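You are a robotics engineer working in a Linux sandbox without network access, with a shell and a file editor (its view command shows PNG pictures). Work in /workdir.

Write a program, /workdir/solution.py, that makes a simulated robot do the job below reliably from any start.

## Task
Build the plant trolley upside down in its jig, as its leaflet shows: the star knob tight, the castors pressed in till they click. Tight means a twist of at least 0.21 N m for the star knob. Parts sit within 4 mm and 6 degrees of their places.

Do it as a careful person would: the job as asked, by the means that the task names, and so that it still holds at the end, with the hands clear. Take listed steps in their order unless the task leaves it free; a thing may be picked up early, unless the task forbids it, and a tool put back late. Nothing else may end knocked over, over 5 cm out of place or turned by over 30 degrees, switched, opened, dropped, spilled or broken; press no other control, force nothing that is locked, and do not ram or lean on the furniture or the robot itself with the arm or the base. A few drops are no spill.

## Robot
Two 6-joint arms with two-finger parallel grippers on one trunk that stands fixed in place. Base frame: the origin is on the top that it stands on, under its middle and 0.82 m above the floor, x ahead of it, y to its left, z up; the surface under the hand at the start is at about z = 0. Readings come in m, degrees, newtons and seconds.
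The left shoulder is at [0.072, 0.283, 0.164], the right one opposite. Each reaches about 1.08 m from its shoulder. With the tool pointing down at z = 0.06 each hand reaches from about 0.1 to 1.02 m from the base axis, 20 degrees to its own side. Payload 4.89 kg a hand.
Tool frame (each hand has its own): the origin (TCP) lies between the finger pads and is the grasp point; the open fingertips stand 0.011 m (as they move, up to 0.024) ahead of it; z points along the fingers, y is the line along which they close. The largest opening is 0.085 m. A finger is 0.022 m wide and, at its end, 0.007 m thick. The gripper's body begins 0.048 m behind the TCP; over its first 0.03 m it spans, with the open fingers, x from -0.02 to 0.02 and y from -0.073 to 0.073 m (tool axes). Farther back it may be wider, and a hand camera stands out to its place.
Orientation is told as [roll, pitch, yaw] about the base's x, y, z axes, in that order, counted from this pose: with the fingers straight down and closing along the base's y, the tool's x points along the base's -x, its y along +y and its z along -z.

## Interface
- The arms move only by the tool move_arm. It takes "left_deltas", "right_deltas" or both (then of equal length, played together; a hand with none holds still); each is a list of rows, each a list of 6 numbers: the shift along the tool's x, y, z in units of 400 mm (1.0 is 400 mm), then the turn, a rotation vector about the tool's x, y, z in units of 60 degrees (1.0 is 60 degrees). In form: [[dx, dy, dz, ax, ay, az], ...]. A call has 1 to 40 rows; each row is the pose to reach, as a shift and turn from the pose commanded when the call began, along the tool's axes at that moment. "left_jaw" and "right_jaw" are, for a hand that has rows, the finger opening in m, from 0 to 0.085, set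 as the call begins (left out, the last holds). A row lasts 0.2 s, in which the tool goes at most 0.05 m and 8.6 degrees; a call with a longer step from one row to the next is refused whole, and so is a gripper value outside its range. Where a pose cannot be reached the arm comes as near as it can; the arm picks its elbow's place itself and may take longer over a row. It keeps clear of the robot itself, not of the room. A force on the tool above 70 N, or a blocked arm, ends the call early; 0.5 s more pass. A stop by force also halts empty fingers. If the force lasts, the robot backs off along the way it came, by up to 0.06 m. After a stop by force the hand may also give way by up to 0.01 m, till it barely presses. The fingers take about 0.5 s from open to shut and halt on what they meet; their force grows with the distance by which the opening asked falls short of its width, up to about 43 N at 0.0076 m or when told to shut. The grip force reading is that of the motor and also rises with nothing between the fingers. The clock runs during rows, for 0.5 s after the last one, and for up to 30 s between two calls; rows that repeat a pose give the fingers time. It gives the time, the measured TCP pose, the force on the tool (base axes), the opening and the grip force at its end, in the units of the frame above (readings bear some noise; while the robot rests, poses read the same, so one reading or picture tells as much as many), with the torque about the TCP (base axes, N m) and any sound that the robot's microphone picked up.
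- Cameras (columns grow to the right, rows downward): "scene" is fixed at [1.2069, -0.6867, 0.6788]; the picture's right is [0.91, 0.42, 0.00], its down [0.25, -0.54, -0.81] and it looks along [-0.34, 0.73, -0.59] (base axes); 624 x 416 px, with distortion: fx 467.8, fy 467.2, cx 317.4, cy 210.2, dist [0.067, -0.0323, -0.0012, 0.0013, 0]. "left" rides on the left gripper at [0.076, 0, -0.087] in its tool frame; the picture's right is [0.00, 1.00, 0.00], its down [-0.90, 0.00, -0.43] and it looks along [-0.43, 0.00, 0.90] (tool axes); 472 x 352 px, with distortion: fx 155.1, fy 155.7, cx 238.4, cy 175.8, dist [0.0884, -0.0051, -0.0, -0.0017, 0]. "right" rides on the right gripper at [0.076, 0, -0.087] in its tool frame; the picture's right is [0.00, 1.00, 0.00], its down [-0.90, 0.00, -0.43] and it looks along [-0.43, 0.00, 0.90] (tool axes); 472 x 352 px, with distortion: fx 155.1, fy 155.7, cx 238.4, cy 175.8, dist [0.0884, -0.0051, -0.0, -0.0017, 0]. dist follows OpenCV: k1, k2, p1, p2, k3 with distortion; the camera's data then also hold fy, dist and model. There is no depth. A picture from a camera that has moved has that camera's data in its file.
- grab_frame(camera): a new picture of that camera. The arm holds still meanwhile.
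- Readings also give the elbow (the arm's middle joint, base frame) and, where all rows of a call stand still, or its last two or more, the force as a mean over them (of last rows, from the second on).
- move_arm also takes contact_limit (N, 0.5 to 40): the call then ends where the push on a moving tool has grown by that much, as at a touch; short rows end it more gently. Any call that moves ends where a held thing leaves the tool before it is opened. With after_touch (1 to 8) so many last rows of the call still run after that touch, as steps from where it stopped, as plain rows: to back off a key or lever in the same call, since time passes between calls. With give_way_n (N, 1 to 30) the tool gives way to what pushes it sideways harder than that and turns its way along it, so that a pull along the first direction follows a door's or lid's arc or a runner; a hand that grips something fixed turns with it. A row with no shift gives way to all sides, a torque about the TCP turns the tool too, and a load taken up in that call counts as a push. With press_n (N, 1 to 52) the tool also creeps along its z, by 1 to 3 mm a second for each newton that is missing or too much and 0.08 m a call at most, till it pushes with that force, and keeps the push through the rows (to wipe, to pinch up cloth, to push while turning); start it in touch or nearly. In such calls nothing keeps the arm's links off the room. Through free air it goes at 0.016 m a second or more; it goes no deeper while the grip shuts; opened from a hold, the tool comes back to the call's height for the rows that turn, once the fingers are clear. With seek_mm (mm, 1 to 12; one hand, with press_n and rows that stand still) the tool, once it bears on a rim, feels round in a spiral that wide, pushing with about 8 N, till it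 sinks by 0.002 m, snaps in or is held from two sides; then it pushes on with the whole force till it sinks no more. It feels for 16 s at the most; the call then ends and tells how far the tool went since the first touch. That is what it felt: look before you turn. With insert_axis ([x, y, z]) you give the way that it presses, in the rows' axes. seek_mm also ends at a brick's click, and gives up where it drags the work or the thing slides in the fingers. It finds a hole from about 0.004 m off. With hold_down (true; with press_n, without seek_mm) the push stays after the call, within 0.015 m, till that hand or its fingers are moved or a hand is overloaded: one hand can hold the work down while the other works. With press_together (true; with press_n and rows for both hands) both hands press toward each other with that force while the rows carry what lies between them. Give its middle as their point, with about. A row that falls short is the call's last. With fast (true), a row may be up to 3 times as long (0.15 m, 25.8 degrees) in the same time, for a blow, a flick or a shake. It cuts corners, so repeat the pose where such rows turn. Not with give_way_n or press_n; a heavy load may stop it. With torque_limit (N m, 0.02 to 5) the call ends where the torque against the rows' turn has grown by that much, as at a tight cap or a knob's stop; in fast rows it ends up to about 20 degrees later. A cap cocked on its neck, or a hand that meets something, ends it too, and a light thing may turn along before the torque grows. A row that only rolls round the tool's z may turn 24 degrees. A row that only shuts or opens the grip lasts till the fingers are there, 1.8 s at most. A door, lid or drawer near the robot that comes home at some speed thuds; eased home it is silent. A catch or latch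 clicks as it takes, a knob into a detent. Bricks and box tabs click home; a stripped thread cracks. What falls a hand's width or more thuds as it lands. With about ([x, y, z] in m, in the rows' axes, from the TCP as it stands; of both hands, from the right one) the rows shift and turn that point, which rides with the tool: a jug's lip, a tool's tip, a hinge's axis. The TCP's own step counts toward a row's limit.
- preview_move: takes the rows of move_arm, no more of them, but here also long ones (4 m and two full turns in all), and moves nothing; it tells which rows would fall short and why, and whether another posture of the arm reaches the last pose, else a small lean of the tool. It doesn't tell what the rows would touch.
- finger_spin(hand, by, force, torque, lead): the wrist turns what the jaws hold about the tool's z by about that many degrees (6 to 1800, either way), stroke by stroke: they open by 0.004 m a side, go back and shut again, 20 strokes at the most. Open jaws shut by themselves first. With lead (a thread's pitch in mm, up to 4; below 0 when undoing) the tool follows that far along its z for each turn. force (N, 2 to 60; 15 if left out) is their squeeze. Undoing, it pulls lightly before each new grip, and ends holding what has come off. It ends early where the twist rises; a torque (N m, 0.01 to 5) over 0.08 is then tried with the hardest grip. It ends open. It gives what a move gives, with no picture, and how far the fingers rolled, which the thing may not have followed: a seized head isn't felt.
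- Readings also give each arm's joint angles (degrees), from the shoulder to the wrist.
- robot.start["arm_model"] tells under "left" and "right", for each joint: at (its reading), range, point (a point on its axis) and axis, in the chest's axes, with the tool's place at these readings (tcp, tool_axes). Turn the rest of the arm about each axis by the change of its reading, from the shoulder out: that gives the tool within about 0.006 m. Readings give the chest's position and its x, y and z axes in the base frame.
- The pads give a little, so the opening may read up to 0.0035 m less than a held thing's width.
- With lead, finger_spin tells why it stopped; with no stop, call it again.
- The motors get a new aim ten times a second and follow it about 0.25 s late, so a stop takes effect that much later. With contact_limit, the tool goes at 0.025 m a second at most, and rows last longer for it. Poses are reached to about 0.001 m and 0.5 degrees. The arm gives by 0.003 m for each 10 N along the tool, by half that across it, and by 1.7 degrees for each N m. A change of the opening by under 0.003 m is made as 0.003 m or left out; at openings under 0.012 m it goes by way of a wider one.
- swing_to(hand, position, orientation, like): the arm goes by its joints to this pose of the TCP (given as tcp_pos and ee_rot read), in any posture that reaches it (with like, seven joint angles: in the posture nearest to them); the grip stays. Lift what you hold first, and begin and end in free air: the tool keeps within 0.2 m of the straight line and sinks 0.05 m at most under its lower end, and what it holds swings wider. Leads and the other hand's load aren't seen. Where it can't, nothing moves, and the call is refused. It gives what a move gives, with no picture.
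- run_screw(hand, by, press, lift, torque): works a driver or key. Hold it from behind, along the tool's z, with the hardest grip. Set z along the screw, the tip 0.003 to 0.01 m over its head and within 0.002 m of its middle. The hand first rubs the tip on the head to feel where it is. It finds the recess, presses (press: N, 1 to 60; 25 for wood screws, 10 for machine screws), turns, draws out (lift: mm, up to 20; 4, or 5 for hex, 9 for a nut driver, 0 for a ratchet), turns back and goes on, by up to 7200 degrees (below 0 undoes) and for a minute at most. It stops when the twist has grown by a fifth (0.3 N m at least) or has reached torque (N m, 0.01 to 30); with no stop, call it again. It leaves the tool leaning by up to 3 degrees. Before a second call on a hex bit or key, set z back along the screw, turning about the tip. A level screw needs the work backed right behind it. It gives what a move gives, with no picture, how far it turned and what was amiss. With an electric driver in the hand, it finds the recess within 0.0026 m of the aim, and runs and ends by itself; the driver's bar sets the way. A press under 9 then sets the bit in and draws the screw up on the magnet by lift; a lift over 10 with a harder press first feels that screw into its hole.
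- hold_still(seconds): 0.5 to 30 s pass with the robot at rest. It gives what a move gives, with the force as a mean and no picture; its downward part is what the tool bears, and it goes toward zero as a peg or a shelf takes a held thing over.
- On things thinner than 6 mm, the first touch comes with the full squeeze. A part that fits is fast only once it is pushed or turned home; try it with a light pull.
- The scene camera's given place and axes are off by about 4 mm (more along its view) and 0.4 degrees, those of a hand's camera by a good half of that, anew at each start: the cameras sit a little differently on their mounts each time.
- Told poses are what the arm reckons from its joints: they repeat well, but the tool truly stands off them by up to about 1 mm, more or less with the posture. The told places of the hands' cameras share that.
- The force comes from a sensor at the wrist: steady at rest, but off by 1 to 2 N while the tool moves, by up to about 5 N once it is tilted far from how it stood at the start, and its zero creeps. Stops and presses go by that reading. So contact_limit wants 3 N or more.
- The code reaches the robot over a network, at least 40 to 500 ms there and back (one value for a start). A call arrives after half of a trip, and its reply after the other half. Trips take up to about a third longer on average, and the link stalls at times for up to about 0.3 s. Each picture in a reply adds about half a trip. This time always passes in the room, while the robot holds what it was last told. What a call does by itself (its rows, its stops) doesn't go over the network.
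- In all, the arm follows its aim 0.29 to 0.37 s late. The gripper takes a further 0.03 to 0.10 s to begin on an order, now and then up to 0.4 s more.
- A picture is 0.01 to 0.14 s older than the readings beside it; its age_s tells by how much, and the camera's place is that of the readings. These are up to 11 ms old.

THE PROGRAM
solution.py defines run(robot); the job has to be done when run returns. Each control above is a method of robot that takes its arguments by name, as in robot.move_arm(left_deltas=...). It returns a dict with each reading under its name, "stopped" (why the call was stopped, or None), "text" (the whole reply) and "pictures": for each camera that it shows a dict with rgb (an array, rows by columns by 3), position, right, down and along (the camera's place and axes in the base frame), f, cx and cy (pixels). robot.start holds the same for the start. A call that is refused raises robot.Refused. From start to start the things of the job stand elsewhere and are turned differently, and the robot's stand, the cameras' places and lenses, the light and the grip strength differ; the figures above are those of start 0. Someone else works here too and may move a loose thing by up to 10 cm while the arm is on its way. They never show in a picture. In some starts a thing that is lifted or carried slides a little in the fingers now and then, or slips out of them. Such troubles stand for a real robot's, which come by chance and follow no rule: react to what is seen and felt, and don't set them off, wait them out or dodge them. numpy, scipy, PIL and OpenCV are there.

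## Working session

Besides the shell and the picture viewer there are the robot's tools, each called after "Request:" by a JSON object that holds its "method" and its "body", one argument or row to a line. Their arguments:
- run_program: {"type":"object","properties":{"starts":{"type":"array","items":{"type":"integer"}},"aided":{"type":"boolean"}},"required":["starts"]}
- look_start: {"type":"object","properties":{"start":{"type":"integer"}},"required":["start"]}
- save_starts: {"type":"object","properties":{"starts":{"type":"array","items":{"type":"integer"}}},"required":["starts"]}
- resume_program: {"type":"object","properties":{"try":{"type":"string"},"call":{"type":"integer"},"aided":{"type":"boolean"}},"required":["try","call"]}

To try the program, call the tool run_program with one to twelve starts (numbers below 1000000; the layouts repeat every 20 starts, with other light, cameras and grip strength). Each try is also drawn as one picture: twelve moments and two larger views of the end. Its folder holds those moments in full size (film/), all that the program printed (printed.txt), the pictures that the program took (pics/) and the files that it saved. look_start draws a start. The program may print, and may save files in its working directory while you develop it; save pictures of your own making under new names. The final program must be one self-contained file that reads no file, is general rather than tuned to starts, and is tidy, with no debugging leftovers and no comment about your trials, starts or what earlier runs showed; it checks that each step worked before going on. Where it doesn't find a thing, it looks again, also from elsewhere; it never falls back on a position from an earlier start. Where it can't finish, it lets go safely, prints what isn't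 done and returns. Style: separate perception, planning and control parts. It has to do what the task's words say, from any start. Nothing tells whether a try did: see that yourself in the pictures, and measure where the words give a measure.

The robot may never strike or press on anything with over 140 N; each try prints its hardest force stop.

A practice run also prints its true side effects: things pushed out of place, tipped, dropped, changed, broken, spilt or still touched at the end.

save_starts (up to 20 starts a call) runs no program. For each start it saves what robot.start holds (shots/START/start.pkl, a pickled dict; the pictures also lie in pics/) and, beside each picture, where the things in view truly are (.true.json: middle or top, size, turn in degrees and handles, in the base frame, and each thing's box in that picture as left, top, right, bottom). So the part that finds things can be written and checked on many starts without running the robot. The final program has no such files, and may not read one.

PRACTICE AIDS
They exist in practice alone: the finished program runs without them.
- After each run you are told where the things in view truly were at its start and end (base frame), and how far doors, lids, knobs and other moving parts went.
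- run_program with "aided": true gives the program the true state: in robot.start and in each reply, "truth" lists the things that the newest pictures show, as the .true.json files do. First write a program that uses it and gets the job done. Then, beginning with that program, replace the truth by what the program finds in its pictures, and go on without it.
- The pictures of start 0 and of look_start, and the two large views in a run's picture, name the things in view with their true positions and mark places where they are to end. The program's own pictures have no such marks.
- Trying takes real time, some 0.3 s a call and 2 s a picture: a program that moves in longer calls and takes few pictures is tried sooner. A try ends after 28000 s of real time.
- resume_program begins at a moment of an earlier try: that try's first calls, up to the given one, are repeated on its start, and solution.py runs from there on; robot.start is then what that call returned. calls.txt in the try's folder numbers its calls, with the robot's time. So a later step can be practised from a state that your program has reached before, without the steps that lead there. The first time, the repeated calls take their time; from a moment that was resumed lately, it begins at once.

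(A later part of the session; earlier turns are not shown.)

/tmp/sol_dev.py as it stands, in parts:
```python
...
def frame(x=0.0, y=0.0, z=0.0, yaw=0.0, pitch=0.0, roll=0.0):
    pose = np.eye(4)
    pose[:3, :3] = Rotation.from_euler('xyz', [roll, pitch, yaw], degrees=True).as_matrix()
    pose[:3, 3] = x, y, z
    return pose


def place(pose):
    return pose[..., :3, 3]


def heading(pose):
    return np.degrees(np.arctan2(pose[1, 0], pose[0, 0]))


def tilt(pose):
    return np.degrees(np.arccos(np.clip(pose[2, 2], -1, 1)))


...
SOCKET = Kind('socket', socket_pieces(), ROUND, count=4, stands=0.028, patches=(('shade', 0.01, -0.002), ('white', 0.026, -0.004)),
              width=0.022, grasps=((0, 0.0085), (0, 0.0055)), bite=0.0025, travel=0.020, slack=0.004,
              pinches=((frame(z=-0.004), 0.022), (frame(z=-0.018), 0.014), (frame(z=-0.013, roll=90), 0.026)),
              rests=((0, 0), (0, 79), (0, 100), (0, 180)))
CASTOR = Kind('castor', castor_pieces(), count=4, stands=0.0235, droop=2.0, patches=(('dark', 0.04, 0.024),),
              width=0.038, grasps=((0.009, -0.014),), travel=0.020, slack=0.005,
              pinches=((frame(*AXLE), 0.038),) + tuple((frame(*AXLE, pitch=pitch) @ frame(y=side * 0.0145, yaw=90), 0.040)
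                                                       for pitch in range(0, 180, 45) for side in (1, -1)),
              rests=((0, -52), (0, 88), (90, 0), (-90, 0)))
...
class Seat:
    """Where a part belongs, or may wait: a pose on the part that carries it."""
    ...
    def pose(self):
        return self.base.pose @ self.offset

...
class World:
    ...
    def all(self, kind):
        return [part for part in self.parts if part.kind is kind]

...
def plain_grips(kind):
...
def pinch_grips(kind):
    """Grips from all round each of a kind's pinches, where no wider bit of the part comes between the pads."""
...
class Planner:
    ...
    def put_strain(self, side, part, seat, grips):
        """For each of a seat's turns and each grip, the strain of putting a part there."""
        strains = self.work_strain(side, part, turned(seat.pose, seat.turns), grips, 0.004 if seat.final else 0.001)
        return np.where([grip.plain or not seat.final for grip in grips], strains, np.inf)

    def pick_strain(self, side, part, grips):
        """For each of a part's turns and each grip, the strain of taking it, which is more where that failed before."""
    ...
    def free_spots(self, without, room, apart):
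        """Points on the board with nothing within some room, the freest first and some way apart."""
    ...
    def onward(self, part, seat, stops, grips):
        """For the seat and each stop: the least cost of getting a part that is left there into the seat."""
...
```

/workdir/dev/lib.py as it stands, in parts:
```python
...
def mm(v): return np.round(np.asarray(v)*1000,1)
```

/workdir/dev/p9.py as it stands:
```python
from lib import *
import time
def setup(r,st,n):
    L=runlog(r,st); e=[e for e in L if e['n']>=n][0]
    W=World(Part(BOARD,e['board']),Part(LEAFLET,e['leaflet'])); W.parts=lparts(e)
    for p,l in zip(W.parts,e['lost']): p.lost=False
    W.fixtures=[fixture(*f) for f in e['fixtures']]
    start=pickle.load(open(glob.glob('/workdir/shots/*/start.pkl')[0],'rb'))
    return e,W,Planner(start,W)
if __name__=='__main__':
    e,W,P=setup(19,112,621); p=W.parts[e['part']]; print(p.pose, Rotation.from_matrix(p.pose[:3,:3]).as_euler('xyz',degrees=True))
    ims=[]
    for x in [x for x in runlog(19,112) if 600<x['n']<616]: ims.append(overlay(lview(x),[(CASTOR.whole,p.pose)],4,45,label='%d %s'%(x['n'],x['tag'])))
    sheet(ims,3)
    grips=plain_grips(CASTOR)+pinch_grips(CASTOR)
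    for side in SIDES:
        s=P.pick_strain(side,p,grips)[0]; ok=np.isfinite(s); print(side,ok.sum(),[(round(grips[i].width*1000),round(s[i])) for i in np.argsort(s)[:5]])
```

```bash
cd /workdir && awk '$1>=596 && $1<=610' runs/019_start112/trace.txt | cut -c1-260; cat dev/p4.py; cat > dev/p10.py <<'E'
from p9 import *
import warnings; warnings.simplefilter('ignore')
e,W,P=setup(19,112,621); p=W.parts[e['part']]
socks=[s for s in W.all(SOCKET) if s.fitted]; far=max(socks,key=lambda s:s.pose[0,3])
seat=Seat(CASTOR,far,frame(yaw=180-heading(far.pose)))
grips=plain_grips(CASTOR)+pinch_grips(CASTOR); print(len(grips))
stops=P.stops(p,CASTOR.rests,0.09); print(len(stops),np.round(P.free_spots(p,0.05,0.09),3))
left,tot=P.onward(p,seat,stops,grips)
for s,l in zip(stops,left[1:]):
    if np.isfinite(l): print(mm(place(s.pose)),round(heading(s.pose)),round(tilt(s.pose)),round(s.pose[2,0],2),round(l,1))
picks=P.pick_strain('left',p,grips)[0]
for i in np.where(np.isfinite(picks))[0]:
    t=p.pose@grips[i].pose; print(i,grips[i].width,np.round(t[2,:3],2),round(picks[i],1),np.isfinite(tot[:,0,i]).sum(), np.isfinite(np.array([P.put_strain('left',p,s,[grips[i]]).min() for s in stops])).sum())
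E
cd dev && time python3 p10.py
```

```text
596 grab_frame {'camera': 'left'}
597 1504.3 move_arm {'left_deltas': 3} [0.7759, 0.4243, 0.0949] [19.9, -0.4, -126.9] F [-1.2, -0.1, 0.5] T [0.07, -0.14, 0.05] w 0.0543 j7 -141.8 
598 1506.7 move_arm {'left_deltas': 8, 'contact_limit': 5.0} [0.7835, 0.4179, 0.0673] [20.0, -0.3, -126.9] F [-1.8, -0.3, 0.4] T [0.08, -0.21, 0.08] w 0.0543 j7 -141.0 
599 1508.2 move_arm {'left_deltas': 2, 'left_jaw': 0.038} [0.7835, 0.4179, 0.0672] [20.0, -0.3, -126.8] F [-1.7, -0.3, 0.4] T [0.05, -0.23, 0.08] w 0.0396 j7 -141.0 
600 1509.4 move_arm {'left_deltas': 2, 'left_jaw': 0.0} [0.7835, 0.418, 0.0672] [20.0, -0.3, -126.8] F [-1.7, -0.5, 0.6] T [0.11, -0.2, 0.09] w 0.0396 j7 -141.0 
601 grab_frame {'camera': 'left'}
602 1511.3 move_arm {'left_deltas': 3} [0.7833, 0.4177, 0.1113] [19.9, -0.4, -126.8] F [-1.2, 0.4, -0.8] T [-0.03, -0.16, 0.0] w 0.0396 j7 -141.0 
603 1516.1 move_arm {'left_deltas': 20} [0.8004, 0.3624, 0.1518] [-27.4, -0.3, -19.4] F [0.4, -1.2, 0.1] T [0.18, 0.0, -0.03] w 0.0396 j7 -36.1 
604 1519.9 move_arm {'left_deltas': 15} [0.8141, 0.3188, 0.1135] [9.9, 44.8, 67.0] F [0.3, -1.6, 0.3] T [0.2, -0.09, -0.07] w 0.0396 j7 41.7 
605 grab_frame {'camera': 'left'}
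606 1525.4 move_arm {'left_deltas': 5} [0.7719, 0.2534, 0.0799] [9.7, 44.5, 66.9] F [1.5, -1.2, 0.1] T [0.16, 0.05, -0.14] w 0.0396 j7 45.5 
607 1527.2 move_arm {'left_deltas': 6, 'contact_limit': 5.0} [0.7719, 0.2533, 0.0687] [9.7, 44.5, 66.9] F [0.5, -1.5, 2.1] T [0.27, -0.12, -0.05] w 0.0396 j7 45.5 
608 1528.6 move_arm {'left_deltas': 2, 'left_jaw': 0.054} [0.7719, 0.2533, 0.0686] [9.7, 44.5, 66.9] F [0.0, -1.1, 1.5] T [0.22, -0.16, -0.02] w 0.0543 j7 45.5 
609 1529.8 move_arm {'left_deltas': 2} [0.7761, 0.2509, 0.1082] [9.7, 44.4, 66.9] F [0.4, -1.2, 0.6] T [0.14, -0.05, -0.07] w 0.0543 j7 45.8 
610 1533.0 move_arm {'left_deltas': 12, 'left_jaw': 0.085} [0.7566, 0.2152, 0.1197] [0.0, 0.2, 109.8] F [0.2, -1.1, -1.3] T [0.14, 0.03, -0.01] w 0.0852 j7 115.5 
from lib import *
import time
def world(cx,cy):
    W=World(Part(BOARD,frame(0.855,0.09,0.012)),Part(LEAFLET,frame(cx+0.0965,cy,0,0,59)))
    P=W.parts
    P+=[Part(STUDDED_BEAM,frame(0.855,0.09,0.036,90),True),Part(CROSS_BEAM,frame(0.855,-0.125,0.036)),Part(WASHER,frame(0.95,0.2,0.027)),Part(KNOB,frame(0.76,0.2,0.033,90))]
    P+=[Part(GUARD,frame(x,y,0.03,a)) for x,y,a in[(0.82,-0.207,180),(0.82,-0.295,-90),(0.93,-0.207,90),(0.93,-0.295,180)]]
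    P+=[Part(SOCKET,frame(0.955,0.305+0.06*k,0.04)) for k in range(4)]+[Part(CASTOR,frame(x,y,0.0355,90)) for x in(0.755,0.84) for y in(0.34,0.455)]
    W.add_fixtures()
    return W
def desc(pl,side,T,part,w):
    m=pl.margins(side,T[None],w+FINGER_PLAY,part); z=T[:3,2]
    return '%s ln%3.0f az%5.0f cam%5.0f|re%4.0f ro%4.0f li%4.0f h%4.1f'%(np.round(place(T),3),np.degrees(np.arccos(-z[2])),np.degrees(np.arctan2(z[1],z[0])),heading(T),m[0][0]*1e3,m[1][0],m[2][0]*1e3,m[3][0]*1e3)
def seats(W):
    stud=W.parts[0]; cross=yield Seat(CROSS_BEAM,stud,frame(yaw=90)); cross.pose=stud.pose@frame(yaw=90)
    yield Seat(WASHER,stud,frame(z=0.003)); yield Seat(KNOB,stud,frame(z=0.024))
    ends=[(cross,180),(stud,0),(cross,0),(stud,180)]; gs=[]; ss=[]
    for b,y in ends: gs.append((yield Seat(GUARD,b,frame(yaw=y)@frame(x=0.115,z=0.003))))
    for g in gs: ss.append((yield Seat(SOCKET,g,frame(z=0.006))))
    for s,(b,_) in zip(ss,ends): yield Seat(CASTOR,s,frame(yaw=heading(b.pose)-heading(s.pose)))
def inst(pl,seat,parts=None,show=True):
    parts=parts or pl.world.loose(seat.kind)
    for k in range(6):
        t0=time.time(); t=pl.transfer(parts,seat)
        if t is None: print(seat.kind.name,'NO PLAN %.1fs'%(time.time()-t0)); return None
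        g=t.target.pose
        if show: print(seat.kind.name[:6] if t.target.final else '  stop',t.side[0],'w%.0f'%(t.grip.width*1e3),'c%.1f'%t.grip.cost,desc(pl,t.side,t.pick,t.part,t.grip.width),'->',desc(pl,t.side,g@t.grip.pose,t.part,t.grip.width),'tilt %.0f'%tilt(g),'%.1f %.1fs'%(t.cost,time.time()-t0))
        t.part.pose=g; parts=[t.part]
        if t.target.final: t.part.fitted=True; return t.part
    print('LOOP')
if __name__=='__main__':
  st=pickle.load(open('/workdir/shots/0/start.pkl','rb'))
  for cx,cy in [(0.593,0.137),(0.58,0.046)][:int(sys.argv[1])]:
    W=world(cx,cy); pl=Planner(st,W); gen=seats(W); seat=next(gen)
    try:
        while True: seat=gen.send(inst(pl,seat))
    except StopIteration: pass
1008
528 [[ 0.95  -0.291  0.012]
 [ 0.85  -0.291  0.012]
 [ 0.75  -0.291  0.012]
 [ 0.9   -0.216  0.012]
 [ 0.8   -0.216  0.012]
 [ 0.95  -0.141  0.012]
 [ 0.775 -0.116  0.012]
 [ 0.75   0.234  0.012]
 [ 0.75  -0.016  0.012]
 [ 0.95  -0.016  0.012]]
[ 952.  -290.6   25.9] 0 52 0.79 18.5
[ 951.7 -289.5   25.9] 30 52 0.79 16.8
[ 950.8 -288.7   25.9] 60 52 0.79 16.4
[ 949.7 -288.4   25.9] 90 52 0.79 18.0
[ 948.6 -288.7   25.9] 120 52 0.79 17.7
[ 947.8 -289.5   25.9] 150 52 0.79 17.5
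[ 947.5 -290.6   25.9] 180 52 0.79 24.9
[ 947.8 -291.7   25.9] -150 52 0.79 17.4
[ 948.6 -292.5   25.9] -120 52 0.79 17.5
[ 949.7 -292.8   25.9] -90 52 0.79 20.4
[ 950.8 -292.5   25.9] -60 52 0.79 16.4
[ 951.7 -291.7   25.9] -30 52 0.79 17.2
[ 852.  -290.6   25.9] 0 52 0.79 17.5
[ 851.7 -289.5   25.9] 30 52 0.79 16.8
[ 850.8 -288.7   25.9] 60 52 0.79 16.4
[ 849.7 -288.4   25.9] 90 52 0.79 16.4
[ 848.6 -288.7   25.9] 120 52 0.79 17.4
[ 847.8 -289.5   25.9] 150 52 0.79 17.4
[ 847.5 -290.6   25.9] 180 52 0.79 18.8
[ 847.8 -291.7   25.9] -150 52 0.79 17.4
[ 848.6 -292.5   25.9] -120 52 0.79 17.4
[ 849.7 -292.8   25.9] -90 52 0.79 16.7
[ 850.8 -292.5   25.9] -60 52 0.79 17.3
[ 851.7 -291.7   25.9] -30 52 0.79 17.4
[ 752.  -290.6   25.9] 0 52 0.79 17.4
[ 751.7 -289.5   25.9] 30 52 0.79 16.7
[ 750.8 -288.7   25.9] 60 52 0.79 16.4
[ 749.7 -288.4   25.9] 90 52 0.79 16.4
[ 748.6 -288.7   25.9] 120 52 0.79 16.4
[ 747.8 -289.5   25.9] 150 52 0.79 17.4
[ 747.5 -290.6   25.9] 180 52 0.79 17.4
[ 747.8 -291.7   25.9] -150 52 0.79 17.4
[ 748.6 -292.5   25.9] -120 52 0.79 17.4
[ 749.7 -292.8   25.9] -90 52 0.79 16.4
[ 750.8 -292.5   25.9] -60 52 0.79 17.4
[ 751.7 -291.7   25.9] -30 52 0.79 17.4
[ 902.  -215.6   25.9] 0 52 0.79 18.2
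[ 901.7 -214.5   25.9] 30 52 0.79 16.9
[ 900.9 -213.7   25.9] 60 52 0.79 16.4
[ 899.7 -213.4   25.9] 90 52 0.79 16.4
[ 898.6 -213.7   25.9] 120 52 0.79 17.4
[ 897.8 -214.5   25.9] 150 52 0.79 17.4
[ 897.5 -215.6   25.9] 180 52 0.79 19.2
[ 897.8 -216.7   25.9] -150 52 0.79 17.4
[ 898.6 -217.5   25.9] -120 52 0.79 17.4
[ 899.7 -217.8   25.9] -90 52 0.79 17.4
[ 900.9 -217.5   25.9] -60 52 0.79 16.6
[ 901.7 -216.7   25.9] -30 52 0.79 17.4
[ 802.  -215.6   25.9] 0 52 0.79 17.4
[ 801.7 -214.5   25.9] 30 52 0.79 16.9
[ 800.9 -213.7   25.9] 60 52 0.79 16.4
[ 799.7 -213.4   25.9] 90 52 0.79 16.4
[ 798.6 -213.7   25.9] 120 52 0.79 17.3
[ 797.8 -214.5   25.9] 150 52 0.79 17.4
[ 797.5 -215.6   25.9] 180 52 0.79 17.4
[ 797.8 -216.7   25.9] -150 52 0.79 17.4
[ 798.6 -217.5   25.9] -120 52 0.79 17.4
[ 799.7 -217.8   25.9] -90 52 0.79 17.0
[ 800.9 -217.5   25.9] -60 52 0.79 17.4
[ 801.7 -216.7   25.9] -30 52 0.79 17.4
[ 952.  -140.6   25.9] 0 52 0.79 18.5
[ 951.7 -139.5   25.9] 30 52 0.79 16.9
[ 950.9 -138.7   25.9] 60 52 0.79 16.4
[ 949.8 -138.4   25.9] 90 52 0.79 16.5
[ 948.7 -138.7   25.9] 120 52 0.79 20.6
[ 947.8 -139.5   25.9] 150 52 0.79 19.9
[ 947.5 -140.6   25.9] 180 52 0.79 21.0
[ 947.8 -141.7   25.9] -150 52 0.79 19.9
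[ 948.7 -142.5   25.9] -120 52 0.79 19.9
[ 949.8 -142.8   25.9] -90 52 0.79 21.2
[ 950.9 -142.5   25.9] -60 52 0.79 20.5
[ 951.7 -141.7   25.9] -30 52 0.79 17.1
[ 777.  -115.6   25.9] 0 52 0.79 12.3
[ 776.7 -114.5   25.9] 30 52 0.79 12.6
[ 775.9 -113.7   25.9] 60 52 0.79 16.4
[ 774.8 -113.4   25.9] 90 52 0.79 16.4
[ 773.7 -113.7   25.9] 120 52 0.79 16.4
[ 772.8 -114.5   25.9] 150 52 0.79 17.4
[ 772.5 -115.6   25.9] 180 52 0.79 17.4
[ 772.8 -116.7   25.9] -150 52 0.79 17.4
[ 773.7 -117.5   25.9] -120 52 0.79 13.1
[ 774.8 -117.8   25.9] -90 52 0.79 11.4
[ 775.9 -117.5   25.9] -60 52 0.79 11.5
[ 776.7 -116.7   25.9] -30 52 0.79 11.9
[752.  234.4  25.9] 0 52 0.79 17.4
[751.7 235.5  25.9] 30 52 0.79 15.1
[750.9 236.3  25.9] 60 52 0.79 11.4
[749.8 236.6  25.9] 90 52 0.79 11.1
[748.7 236.3  25.9] 120 52 0.79 11.2
[747.9 235.5  25.9] 150 52 0.79 11.3
[747.6 234.4  25.9] 180 52 0.79 12.2
[747.9 233.3  25.9] -150 52 0.79 11.2
[748.7 232.5  25.9] -120 52 0.79 11.1
[749.8 232.2  25.9] -90 52 0.79 11.1
[750.9 232.5  25.9] -60 52 0.79 11.3
[751.7 233.3  25.9] -30 52 0.79 15.1
[752.  -15.6  25.9] 0 52 0.79 17.3
[751.7 -14.5  25.9] 30 52 0.79 13.0
[750.9 -13.7  25.9] 60 52 0.79 11.4
[749.8 -13.4  25.9] 90 52 0.79 11.5
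[748.7 -13.7  25.9] 120 52 0.79 16.4
[747.8 -14.5  25.9] 150 52 0.79 17.4
[747.6 -15.6  25.9] 180 52 0.79 17.5
[747.8 -16.7  25.9] -150 52 0.79 11.3
[748.7 -17.5  25.9] -120 52 0.79 11.1
[749.8 -17.8  25.9] -90 52 0.79 11.2
[750.9 -17.5  25.9] -60 52 0.79 11.5
[751.7 -16.7  25.9] -30 52 0.79 14.8
[952.  -15.6  25.9] 0 52 0.79 18.0
[951.7 -14.5  25.9] 30 52 0.79 17.7
[950.9 -13.7  25.9] 60 52 0.79 16.5
[949.8 -13.4  25.9] 90 52 0.79 17.6
[948.7 -13.7  25.9] 120 52 0.79 23.2
[947.8 -14.5  25.9] 150 52 0.79 23.0
[947.6 -15.6  25.9] 180 52 0.79 20.8
[947.8 -16.7  25.9] -150 52 0.79 20.4
[948.7 -17.5  25.9] -120 52 0.79 22.3
[949.8 -17.8  25.9] -90 52 0.79 23.7
[950.9 -17.5  25.9] -60 52 0.79 13.8
[951.7 -16.7  25.9] -30 52 0.79 15.3
[ 936.1 -290.6   46.1] 0 88 -1.0 33.5
[ 938.  -297.4   46.1] 30 88 -1.0 30.9
[ 942.9 -302.4   46.1] 60 88 -1.0 29.7
[ 949.7 -304.2   46.1] 90 88 -1.0 30.0
[ 956.5 -302.4   46.1] 120 88 -1.0 22.9
[ 961.5 -297.4   46.1] 150 88 -1.0 23.5
[ 963.4 -290.6   46.1] 180 88 -1.0 23.5
[ 961.5 -283.8   46.1] -150 88 -1.0 23.5
[ 956.5 -278.8   46.1] -120 88 -1.0 22.9
[ 949.7 -277.    46.1] -90 88 -1.0 23.9
[ 942.9 -278.8   46.1] -60 88 -1.0 29.6
[ 938.  -283.8   46.1] -30 88 -1.0 29.8
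[ 836.1 -290.6   46.1] 0 88 -1.0 28.8
[ 838.  -297.4   46.1] 30 88 -1.0 28.3
[ 842.9 -302.3   46.1] 60 88 -1.0 28.3
[ 849.7 -304.2   46.1] 90 88 -1.0 23.5
[ 856.5 -302.3   46.1] 120 88 -1.0 23.5
[ 861.5 -297.4   46.1] 150 88 -1.0 23.5
[ 863.4 -290.6   46.1] 180 88 -1.0 23.5
[ 861.5 -283.8   46.1] -150 88 -1.0 23.5
[ 856.5 -278.8   46.1] -120 88 -1.0 22.9
[ 849.7 -277.    46.1] -90 88 -1.0 22.9
[ 842.9 -278.8   46.1] -60 88 -1.0 23.5
[ 838.  -283.8   46.1] -30 88 -1.0 28.3
[ 736.1 -290.6   46.1] 0 88 -1.0 28.8
[ 738.  -297.4   46.1] 30 88 -1.0 23.5
[ 742.9 -302.3   46.1] 60 88 -1.0 23.5
[ 749.7 -304.2   46.1] 90 88 -1.0 22.9
[ 756.5 -302.3   46.1] 120 88 -1.0 25.0
[ 761.5 -297.4   46.1] 150 88 -1.0 23.7
[ 763.4 -290.6   46.1] 180 88 -1.0 23.5
[ 761.5 -283.8   46.1] -150 88 -1.0 23.5
[ 756.5 -278.8   46.1] -120 88 -1.0 22.9
[ 749.7 -277.    46.1] -90 88 -1.0 22.9
[ 742.9 -278.8   46.1] -60 88 -1.0 22.9
[ 738.  -283.8   46.1] -30 88 -1.0 23.6
[ 886.1 -215.6   46.1] 0 88 -1.0 32.8
[ 888.  -222.4   46.1] 30 88 -1.0 28.3
[ 892.9 -227.3   46.1] 60 88 -1.0 28.3
[ 899.7 -229.2   46.1] 90 88 -1.0 28.3
[ 906.6 -227.3   46.1] 120 88 -1.0 23.3
[ 911.5 -222.4   46.1] 150 88 -1.0 23.5
[ 913.4 -215.6   46.1] 180 88 -1.0 23.5
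[ 911.5 -208.8   46.1] -150 88 -1.0 23.5
[ 906.6 -203.8   46.1] -120 88 -1.0 22.9
[ 899.7 -202.    46.1] -90 88 -1.0 22.9
[ 892.9 -203.8   46.1] -60 88 -1.0 28.3
[ 888.  -208.8   46.1] -30 88 -1.0 28.3
[ 786.1 -215.6   46.1] 0 88 -1.0 28.8
[ 788.  -222.4   46.1] 30 88 -1.0 28.3
[ 792.9 -227.3   46.1] 60 88 -1.0 23.6
[ 799.7 -229.2   46.1] 90 88 -1.0 23.5
[ 806.6 -227.3   46.1] 120 88 -1.0 23.7
[ 811.5 -222.4   46.1] 150 88 -1.0 28.3
[ 813.4 -215.6   46.1] 180 88 -1.0 23.8
[ 811.5 -208.8   46.1] -150 88 -1.0 23.5
[ 806.6 -203.8   46.1] -120 88 -1.0 22.9
[ 799.7 -202.    46.1] -90 88 -1.0 22.9
[ 792.9 -203.8   46.1] -60 88 -1.0 23.5
[ 788.  -208.8   46.1] -30 88 -1.0 23.6
[ 936.1 -140.6   46.1] 0 88 -1.0 32.0
[ 938.  -147.4   46.1] 30 88 -1.0 31.0
[ 943.  -152.4   46.1] 60 88 -1.0 31.0
[ 949.8 -154.2   46.1] 90 88 -1.0 33.5
[ 956.6 -152.4   46.1] 120 88 -1.0 32.8
[ 961.5 -147.4   46.1] 150 88 -1.0 23.5
[ 963.4 -140.6   46.1] 180 88 -1.0 23.5
[ 961.5 -133.8   46.1] -150 88 -1.0 23.5
[ 956.6 -128.8   46.1] -120 88 -1.0 23.1
[ 949.8 -127.    46.1] -90 88 -1.0 22.9
[ 943.  -128.8   46.1] -60 88 -1.0 32.8
[ 938.  -133.8   46.1] -30 88 -1.0 31.2
[ 761.1 -115.6   46.1] 0 88 -1.0 28.7
[ 763.  -122.4   46.1] 30 88 -1.0 28.4
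[ 768.  -127.3   46.1] 60 88 -1.0 27.3
[ 774.8 -129.2   46.1] 90 88 -1.0 23.6
[ 781.6 -127.3   46.1] 120 88 -1.0 24.0
[ 786.5 -122.4   46.1] 150 88 -1.0 28.3
[ 788.4 -115.6   46.1] 180 88 -1.0 28.3
[ 786.5 -108.8   46.1] -150 88 -1.0 27.1
[ 781.6 -103.8   46.1] -120 88 -1.0 23.2
[ 774.8 -102.    46.1] -90 88 -1.0 22.9
[ 768.  -103.8   46.1] -60 88 -1.0 23.0
[ 763.  -108.8   46.1] -30 88 -1.0 23.6
[736.2 234.4  46.1] 0 88 -1.0 28.9
[738.  227.6  46.1] 30 88 -1.0 23.5
[743.  222.7  46.1] 60 88 -1.0 28.4
[749.8 220.8  46.1] 90 88 -1.0 28.4
[756.6 222.7  46.1] 120 88 -1.0 23.8
[761.6 227.6  46.1] 150 88 -1.0 28.4
[763.4 234.4  46.1] 180 88 -1.0 28.4
[761.6 241.2  46.1] -150 88 -1.0 28.4
[756.6 246.2  46.1] -120 88 -1.0 28.0
[749.8 248.   46.1] -90 88 -1.0 23.6
[743.  246.2  46.1] -60 88 -1.0 23.5
[738.  241.2  46.1] -30 88 -1.0 23.6
[736.2 -15.6  46.1] 0 88 -1.0 28.4
[738.  -22.4  46.1] 30 88 -1.0 26.6
[743.  -27.3  46.1] 60 88 -1.0 22.9
[749.8 -29.2  46.1] 90 88 -1.0 23.4
[756.6 -27.3  46.1] 120 88 -1.0 25.4
[761.5 -22.4  46.1] 150 88 -1.0 28.3
[763.4 -15.6  46.1] 180 88 -1.0 28.3
[761.5  -8.8  46.1] -150 88 -1.0 28.3
[756.6  -3.8  46.1] -120 88 -1.0 24.5
[749.8  -2.   46.1] -90 88 -1.0 22.9
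[743.   -3.8  46.1] -60 88 -1.0 22.9
[738.   -8.8  46.1] -30 88 -1.0 23.7
[936.2 -15.6  46.1] 0 88 -1.0 33.7
[938.  -22.4  46.1] 30 88 -1.0 33.9
[943.  -27.4  46.1] 60 88 -1.0 33.6
[949.8 -29.2  46.1] 90 88 -1.0 33.8
[956.6 -27.4  46.1] 120 88 -1.0 23.9
[961.5 -22.4  46.1] 150 88 -1.0 30.4
[963.4 -15.6  46.1] 180 88 -1.0 23.6
[961.5  -8.8  46.1] -150 88 -1.0 23.5
[956.6  -3.8  46.1] -120 88 -1.0 23.6
[949.8  -2.   46.1] -90 88 -1.0 23.4
[943.   -3.8  46.1] -60 88 -1.0 33.2
[938.   -8.8  46.1] -30 88 -1.0 35.4
[ 936.5 -277.4   31. ] 0 90 0.0 25.1
[ 931.7 -285.8   31. ] 30 90 0.0 31.9
[ 931.7 -295.5   31. ] 60 90 0.0 31.8
[ 936.6 -303.8   31. ] 90 90 0.0 31.7
[ 945.  -308.6   31. ] 120 90 0.0 31.8
[ 954.6 -308.6   31. ] 150 90 0.0 32.2
[ 963.  -303.7   31. ] 180 90 0.0 29.0
[ 967.8 -295.3   31. ] -150 90 0.0 24.3
[ 967.8 -285.7   31. ] -120 90 0.0 24.3
[ 962.9 -277.3   31. ] -90 90 0.0 24.3
[ 954.5 -272.5   31. ] -60 90 0.0 24.3
[ 944.8 -272.6   31. ] -30 90 0.0 24.3
[ 836.5 -277.4   31. ] 0 90 0.0 24.3
[ 831.7 -285.8   31. ] 30 90 0.0 24.4
[ 831.7 -295.5   31. ] 60 90 0.0 29.3
[ 836.6 -303.8   31. ] 90 90 0.0 29.3
[ 845.  -308.6   31. ] 120 90 0.0 29.0
[ 854.6 -308.6   31. ] 150 90 0.0 28.2
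[ 863.  -303.7   31. ] 180 90 0.0 24.3
[ 867.8 -295.3   31. ] -150 90 0.0 24.3
[ 867.8 -285.7   31. ] -120 90 0.0 24.3
[ 862.9 -277.3   31. ] -90 90 0.0 24.3
[ 854.5 -272.5   31. ] -60 90 0.0 24.3
[ 844.8 -272.6   31. ] -30 90 0.0 24.3
[ 736.5 -277.4   31. ] 0 90 0.0 24.3
[ 731.7 -285.8   31. ] 30 90 0.0 24.3
[ 731.7 -295.5   31. ] 60 90 0.0 24.3
[ 736.6 -303.8   31. ] 90 90 0.0 29.0
[ 745.  -308.6   31. ] 120 90 0.0 24.3
[ 754.6 -308.6   31. ] 150 90 0.0 24.3
[ 763.  -303.7   31. ] 180 90 0.0 24.3
[ 767.8 -295.3   31. ] -150 90 0.0 26.4
[ 767.8 -285.7   31. ] -120 90 0.0 24.5
[ 762.9 -277.3   31. ] -90 90 0.0 24.3
[ 754.5 -272.5   31. ] -60 90 0.0 24.3
[ 744.8 -272.5   31. ] -30 90 0.0 24.3
[ 886.5 -202.4   31. ] 0 90 0.0 24.3
[ 881.7 -210.8   31. ] 30 90 0.0 29.4
[ 881.7 -220.5   31. ] 60 90 0.0 29.8
[ 886.6 -228.8   31. ] 90 90 0.0 29.3
[ 895.  -233.6   31. ] 120 90 0.0 29.3
[ 904.6 -233.6   31. ] 150 90 0.0 29.0
[ 913.  -228.7   31. ] 180 90 0.0 29.0
[ 917.8 -220.3   31. ] -150 90 0.0 24.3
[ 917.8 -210.7   31. ] -120 90 0.0 24.3
[ 912.9 -202.3   31. ] -90 90 0.0 24.3
[ 904.5 -197.5   31. ] -60 90 0.0 24.3
[ 894.8 -197.6   31. ] -30 90 0.0 24.3
[ 786.5 -202.4   31. ] 0 90 0.0 24.3
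[ 781.7 -210.8   31. ] 30 90 0.0 24.3
[ 781.7 -220.5   31. ] 60 90 0.0 26.6
[ 786.6 -228.8   31. ] 90 90 0.0 29.3
[ 795.  -233.6   31. ] 120 90 0.0 29.0
[ 804.6 -233.6   31. ] 150 90 0.0 24.7
[ 813.  -228.7   31. ] 180 90 0.0 24.3
[ 817.8 -220.3   31. ] -150 90 0.0 24.4
[ 817.8 -210.7   31. ] -120 90 0.0 29.0
[ 812.9 -202.3   31. ] -90 90 0.0 24.6
[ 804.5 -197.5   31. ] -60 90 0.0 24.3
[ 794.8 -197.5   31. ] -30 90 0.0 24.3
[ 936.5 -127.4   31. ] 0 90 0.0 26.0
[ 931.7 -135.8   31. ] 30 90 0.0 31.8
[ 931.7 -145.5   31. ] 60 90 0.0 34.2
[ 936.6 -153.8   31. ] 90 90 0.0 31.8
[ 945.  -158.6   31. ] 120 90 0.0 33.8
[ 954.7 -158.6   31. ] 150 90 0.0 33.0
[ 963.  -153.7   31. ] 180 90 0.0 29.1
[ 967.8 -145.3   31. ] -150 90 0.0 29.0
[ 967.8 -135.7   31. ] -120 90 0.0 24.3
[ 962.9 -127.3   31. ] -90 90 0.0 24.3
[ 954.5 -122.5   31. ] -60 90 0.0 24.3
[ 944.9 -122.6   31. ] -30 90 0.0 24.3
[ 761.5 -102.4   31. ] 0 90 0.0 24.3
[ 756.7 -110.8   31. ] 30 90 0.0 24.3
[ 756.7 -120.5   31. ] 60 90 0.0 24.7
[ 761.6 -128.8   31. ] 90 90 0.0 29.3
[ 770.  -133.6   31. ] 120 90 0.0 29.2
[ 779.7 -133.6   31. ] 150 90 0.0 29.0
[ 788.  -128.7   31. ] 180 90 0.0 24.3
[ 792.8 -120.3   31. ] -150 90 0.0 24.7
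[ 792.8 -110.7   31. ] -120 90 0.0 29.3
[ 787.9 -102.3   31. ] -90 90 0.0 29.3
[779.5 -97.5  31. ] -60 90 0.0 26.6
[769.9 -97.5  31. ] -30 90 0.0 24.3
[736.5 247.6  31. ] 0 90 0.0 27.0
[731.7 239.2  31. ] 30 90 0.0 27.7
[731.8 229.5  31. ] 60 90 0.0 27.8
[736.6 221.2  31. ] 90 90 0.0 29.4
[745.  216.4  31. ] 120 90 0.0 27.8
[754.7 216.4  31. ] 150 90 0.0 29.4
[763.  221.3  31. ] 180 90 0.0 29.4
[767.8 229.7  31. ] -150 90 0.0 27.9
[767.8 239.3  31. ] -120 90 0.0 29.4
[762.9 247.7  31. ] -90 90 0.0 29.4
[754.5 252.5  31. ] -60 90 0.0 29.4
[744.9 252.5  31. ] -30 90 0.0 28.2
[736.5  -2.4  31. ] 0 90 0.0 24.3
[731.7 -10.8  31. ] 30 90 0.0 24.3
[731.7 -20.5  31. ] 60 90 0.0 29.3
[736.6 -28.8  31. ] 90 90 0.0 29.3
[745.  -33.6  31. ] 120 90 0.0 28.1
[754.7 -33.6  31. ] 150 90 0.0 25.9
[763.  -28.7  31. ] 180 90 0.0 25.9
[767.8 -20.3  31. ] -150 90 0.0 25.4
[767.8 -10.7  31. ] -120 90 0.0 29.3
[762.9  -2.3  31. ] -90 90 0.0 29.3
[754.5   2.5  31. ] -60 90 0.0 28.9
[744.9   2.5  31. ] -30 90 0.0 28.2
[936.5  -2.4  31. ] 0 90 0.0 26.5
[931.7 -10.8  31. ] 30 90 0.0 34.3
[931.7 -20.5  31. ] 60 90 0.0 36.3
[936.6 -28.8  31. ] 90 90 0.0 34.1
[945.  -33.6  31. ] 120 90 0.0 36.4
[954.7 -33.6  31. ] 150 90 0.0 36.3
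[963.  -28.7  31. ] 180 90 0.0 34.4
[967.8 -20.3  31. ] -150 90 0.0 29.4
[967.8 -10.7  31. ] -120 90 0.0 28.7
[962.9  -2.3  31. ] -90 90 0.0 24.3
[954.5   2.5  31. ] -60 90 0.0 24.3
[944.9   2.4  31. ] -30 90 0.0 24.3
[ 936.5 -303.7   31. ] 0 90 0.0 32.0
[ 944.8 -308.6   31. ] 30 90 0.0 25.0
[ 954.5 -308.6   31. ] 60 90 0.0 25.0
[ 962.9 -303.8   31. ] 90 90 0.0 25.0
[ 967.8 -295.5   31. ] 120 90 0.0 25.0
[ 967.8 -285.8   31. ] 150 90 0.0 25.0
[ 963.  -277.4   31. ] 180 90 0.0 25.4
[ 954.6 -272.6   31. ] -150 90 0.0 28.2
[ 945.  -272.5   31. ] -120 90 0.0 32.2
[ 936.6 -277.3   31. ] -90 90 0.0 32.0
[ 931.7 -285.7   31. ] -60 90 0.0 32.1
[ 931.7 -295.3   31. ] -30 90 0.0 32.1
[ 836.5 -303.7   31. ] 0 90 0.0 25.0
[ 844.8 -308.6   31. ] 30 90 0.0 25.0
[ 854.5 -308.6   31. ] 60 90 0.0 25.0
[ 862.9 -303.8   31. ] 90 90 0.0 25.0
[ 867.8 -295.5   31. ] 120 90 0.0 25.0
[ 867.8 -285.8   31. ] 150 90 0.0 25.0
[ 863.  -277.4   31. ] 180 90 0.0 25.0
[ 854.6 -272.6   31. ] -150 90 0.0 25.0
[ 845.  -272.5   31. ] -120 90 0.0 28.8
[ 836.6 -277.3   31. ] -90 90 0.0 29.2
[ 831.7 -285.7   31. ] -60 90 0.0 29.2
[ 831.7 -295.3   31. ] -30 90 0.0 29.2
[ 736.5 -303.7   31. ] 0 90 0.0 25.0
[ 744.8 -308.6   31. ] 30 90 0.0 26.9
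[ 754.5 -308.6   31. ] 60 90 0.0 25.3
[ 762.9 -303.8   31. ] 90 90 0.0 25.0
[ 767.8 -295.5   31. ] 120 90 0.0 25.0
[ 767.8 -285.8   31. ] 150 90 0.0 25.0
[ 763.  -277.4   31. ] 180 90 0.0 25.0
[ 754.6 -272.5   31. ] -150 90 0.0 25.0
[ 745.  -272.5   31. ] -120 90 0.0 25.0
[ 736.6 -277.3   31. ] -90 90 0.0 28.8
[ 731.7 -285.7   31. ] -60 90 0.0 25.0
[ 731.7 -295.3   31. ] -30 90 0.0 25.0
[ 886.5 -228.7   31. ] 0 90 0.0 29.3
[ 894.8 -233.6   31. ] 30 90 0.0 25.0
[ 904.5 -233.6   31. ] 60 90 0.0 25.0
[ 912.9 -228.8   31. ] 90 90 0.0 25.0
[ 917.8 -220.5   31. ] 120 90 0.0 25.0
[ 917.8 -210.8   31. ] 150 90 0.0 25.0
[ 913.  -202.4   31. ] 180 90 0.0 25.0
[ 904.6 -197.6   31. ] -150 90 0.0 28.2
[ 895.  -197.5   31. ] -120 90 0.0 29.2
[ 886.6 -202.3   31. ] -90 90 0.0 29.3
[ 881.7 -210.7   31. ] -60 90 0.0 29.4
[ 881.7 -220.3   31. ] -30 90 0.0 29.7
[ 786.5 -228.7   31. ] 0 90 0.0 25.0
[ 794.8 -233.6   31. ] 30 90 0.0 25.1
[ 804.5 -233.6   31. ] 60 90 0.0 28.8
[ 812.9 -228.8   31. ] 90 90 0.0 25.3
[ 817.8 -220.5   31. ] 120 90 0.0 25.0
[ 817.8 -210.8   31. ] 150 90 0.0 25.0
[ 813.  -202.4   31. ] 180 90 0.0 25.0
[ 804.6 -197.5   31. ] -150 90 0.0 25.0
[ 795.  -197.5   31. ] -120 90 0.0 25.7
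[ 786.6 -202.3   31. ] -90 90 0.0 28.8
[ 781.7 -210.7   31. ] -60 90 0.0 29.2
[ 781.7 -220.3   31. ] -30 90 0.0 25.5
[ 936.5 -153.7   31. ] 0 90 0.0 32.0
[ 944.9 -158.6   31. ] 30 90 0.0 32.6
[ 954.5 -158.6   31. ] 60 90 0.0 25.0
[ 962.9 -153.8   31. ] 90 90 0.0 25.0
[ 967.8 -145.5   31. ] 120 90 0.0 25.0
[ 967.8 -135.8   31. ] 150 90 0.0 25.0
[ 963.  -127.4   31. ] 180 90 0.0 26.8
[ 954.7 -122.6   31. ] -150 90 0.0 28.2
[ 945.  -122.5   31. ] -120 90 0.0 32.6
[ 936.6 -127.3   31. ] -90 90 0.0 34.8
[ 931.7 -135.7   31. ] -60 90 0.0 32.2
[ 931.7 -145.3   31. ] -30 90 0.0 34.1
[ 761.5 -128.7   31. ] 0 90 0.0 24.5
[ 769.9 -133.6   31. ] 30 90 0.0 25.3
[ 779.5 -133.6   31. ] 60 90 0.0 28.8
[ 787.9 -128.8   31. ] 90 90 0.0 29.2
[ 792.8 -120.5   31. ] 120 90 0.0 28.0
[ 792.8 -110.8   31. ] 150 90 0.0 25.0
[ 788.  -102.4   31. ] 180 90 0.0 25.0
[779.7 -97.5  31. ] -150 90 0.0 25.0
[770.  -97.5  31. ] -120 90 0.0 25.3
[ 761.6 -102.3   31. ] -90 90 0.0 28.8
[ 756.7 -110.7   31. ] -60 90 0.0 29.2
[ 756.7 -120.3   31. ] -30 90 0.0 27.5
[736.5 221.3  31. ] 0 90 0.0 29.2
[744.9 216.4  31. ] 30 90 0.0 24.3
[754.5 216.4  31. ] 60 90 0.0 29.2
[762.9 221.2  31. ] 90 90 0.0 29.2
[767.8 229.5  31. ] 120 90 0.0 29.2
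[767.8 239.2  31. ] 150 90 0.0 28.4
[763.  247.6  31. ] 180 90 0.0 24.2
[754.7 252.5  31. ] -150 90 0.0 24.2
[745.  252.5  31. ] -120 90 0.0 24.3
[736.6 247.7  31. ] -90 90 0.0 29.2
[731.8 239.3  31. ] -60 90 0.0 24.2
[731.7 229.7  31. ] -30 90 0.0 29.2
[736.5 -28.7  31. ] 0 90 0.0 24.3
[744.9 -33.6  31. ] 30 90 0.0 26.0
[754.5 -33.6  31. ] 60 90 0.0 29.2
[762.9 -28.8  31. ] 90 90 0.0 29.2
[767.8 -20.5  31. ] 120 90 0.0 29.2
[767.8 -10.8  31. ] 150 90 0.0 25.2
[763.   -2.4  31. ] 180 90 0.0 25.0
[754.7   2.5  31. ] -150 90 0.0 25.0
[745.    2.5  31. ] -120 90 0.0 25.8
[736.6  -2.3  31. ] -90 90 0.0 28.8
[731.7 -10.7  31. ] -60 90 0.0 29.2
[731.7 -20.3  31. ] -30 90 0.0 24.2
[936.5 -28.7  31. ] 0 90 0.0 34.8
[944.9 -33.6  31. ] 30 90 0.0 26.2
[954.5 -33.6  31. ] 60 90 0.0 27.8
[962.9 -28.8  31. ] 90 90 0.0 25.0
[967.8 -20.5  31. ] 120 90 0.0 25.0
[967.8 -10.8  31. ] 150 90 0.0 25.0
[963.   -2.4  31. ] 180 90 0.0 27.1
[954.7   2.4  31. ] -150 90 0.0 28.7
[945.    2.5  31. ] -120 90 0.0 35.4
[936.6  -2.3  31. ] -90 90 0.0 36.3
[931.7 -10.7  31. ] -60 90 0.0 35.8
[931.7 -20.3  31. ] -30 90 0.0 36.2
[739.9  87.7  45. ] -44 0 0.0 12.1
[739.9  87.7  45. ] -14 0 0.0 12.1
[739.9  87.7  45. ] 16 0 0.0 9.0
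[739.9  87.7  45. ] 46 0 0.0 8.1
[739.9  87.7  45. ] 76 0 0.0 8.1
[739.9  87.7  45. ] 106 0 0.0 8.2
[739.9  87.7  45. ] 136 0 0.0 9.5
[739.9  87.7  45. ] 166 0 0.0 12.1
[739.9  87.7  45. ] -164 0 0.0 10.9
[739.9  87.7  45. ] -134 0 0.0 8.9
[739.9  87.7  45. ] -104 0 0.0 8.1
[739.9  87.7  45. ] -74 0 0.0 8.2
[971.1  91.5  45. ] -29 0 0.0 16.1
[971.1  91.5  45. ] 1 0 0.0 17.6
[971.1  91.5  45. ] 31 0 0.0 20.0
[971.1  91.5  45. ] 61 0 0.0 17.9
[971.1  91.5  45. ] 91 0 0.0 18.3
[971.1  91.5  45. ] 121 0 0.0 8.8
[971.1  91.5  45. ] 151 0 0.0 8.3
[971.1  91.5  45. ] -179 0 0.0 9.1
[971.1  91.5  45. ] -149 0 0.0 17.0
[971.1  91.5  45. ] -119 0 0.0 17.8
[971.1  91.5  45. ] -89 0 0.0 20.5
[971.1  91.5  45. ] -59 0 0.0 16.9
[855.4 -26.3  45. ] -45 0 0.0 13.1
[855.4 -26.3  45. ] -15 0 0.0 12.9
[855.4 -26.3  45. ] 15 0 0.0 14.7
[855.4 -26.3  45. ] 45 0 0.0 12.9
[855.4 -26.3  45. ] 75 0 0.0 9.7
[855.4 -26.3  45. ] 105 0 0.0 8.2
[855.4 -26.3  45. ] 135 0 0.0 8.2
[855.4 -26.3  45. ] 165 0 0.0 12.3
[855.4 -26.3  45. ] -165 0 0.0 8.3
[855.4 -26.3  45. ] -135 0 0.0 10.6
[855.4 -26.3  45. ] -105 0 0.0 12.4
[855.4 -26.3  45. ] -75 0 0.0 12.8
[853.3 205.3  45. ] -179 0 0.0 12.1
[853.3 205.3  45. ] -149 0 0.0 8.1
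[853.3 205.3  45. ] -119 0 0.0 8.1
[853.3 205.3  45. ] -89 0 0.0 8.3
[853.3 205.3  45. ] -59 0 0.0 12.1
[853.3 205.3  45. ] -29 0 0.0 12.1
[853.3 205.3  45. ] 1 0 0.0 12.2
[853.3 205.3  45. ] 31 0 0.0 12.1
[853.3 205.3  45. ] 61 0 0.0 8.3
[853.3 205.3  45. ] 91 0 0.0 8.1
[853.3 205.3  45. ] 121 0 0.0 8.1
[853.3 205.3  45. ] 151 0 0.0 8.1
235 0.038 [ 0.28 -0.   -0.96] 2.5 0 0
236 0.038 [ 0.28 -0.   -0.96] 2.9 0 0
237 0.038 [ 0.28 -0.   -0.96] 4.4 0 0
238 0.038 [ 0.28 -0.   -0.96] 4.4 0 0
239 0.038 [ 0.28 -0.   -0.96] 4.3 0 0
245 0.038 [ 0.03 -0.   -1.  ] 1.2 0 0
246 0.038 [ 0.03 -0.   -1.  ] 1.6 0 0
247 0.038 [ 0.03 -0.   -1.  ] 3.1 0 0
248 0.038 [ 0.03 -0.   -1.  ] 3.1 0 0
249 0.038 [ 0.03 -0.   -1.  ] 3.1 0 0
255 0.038 [-0.23 -0.   -0.97] 4.1 0 0
256 0.038 [-0.23 -0.   -0.97] 4.5 0 0
257 0.038 [-0.23 -0.   -0.97] 5.9 0 0
258 0.038 [-0.23 -0.   -0.97] 5.8 0 0
259 0.038 [-0.23 -0.   -0.97] 6.2 0 0
real	0m13.047s
user	0m13.154s
sys	0m0.115s
```

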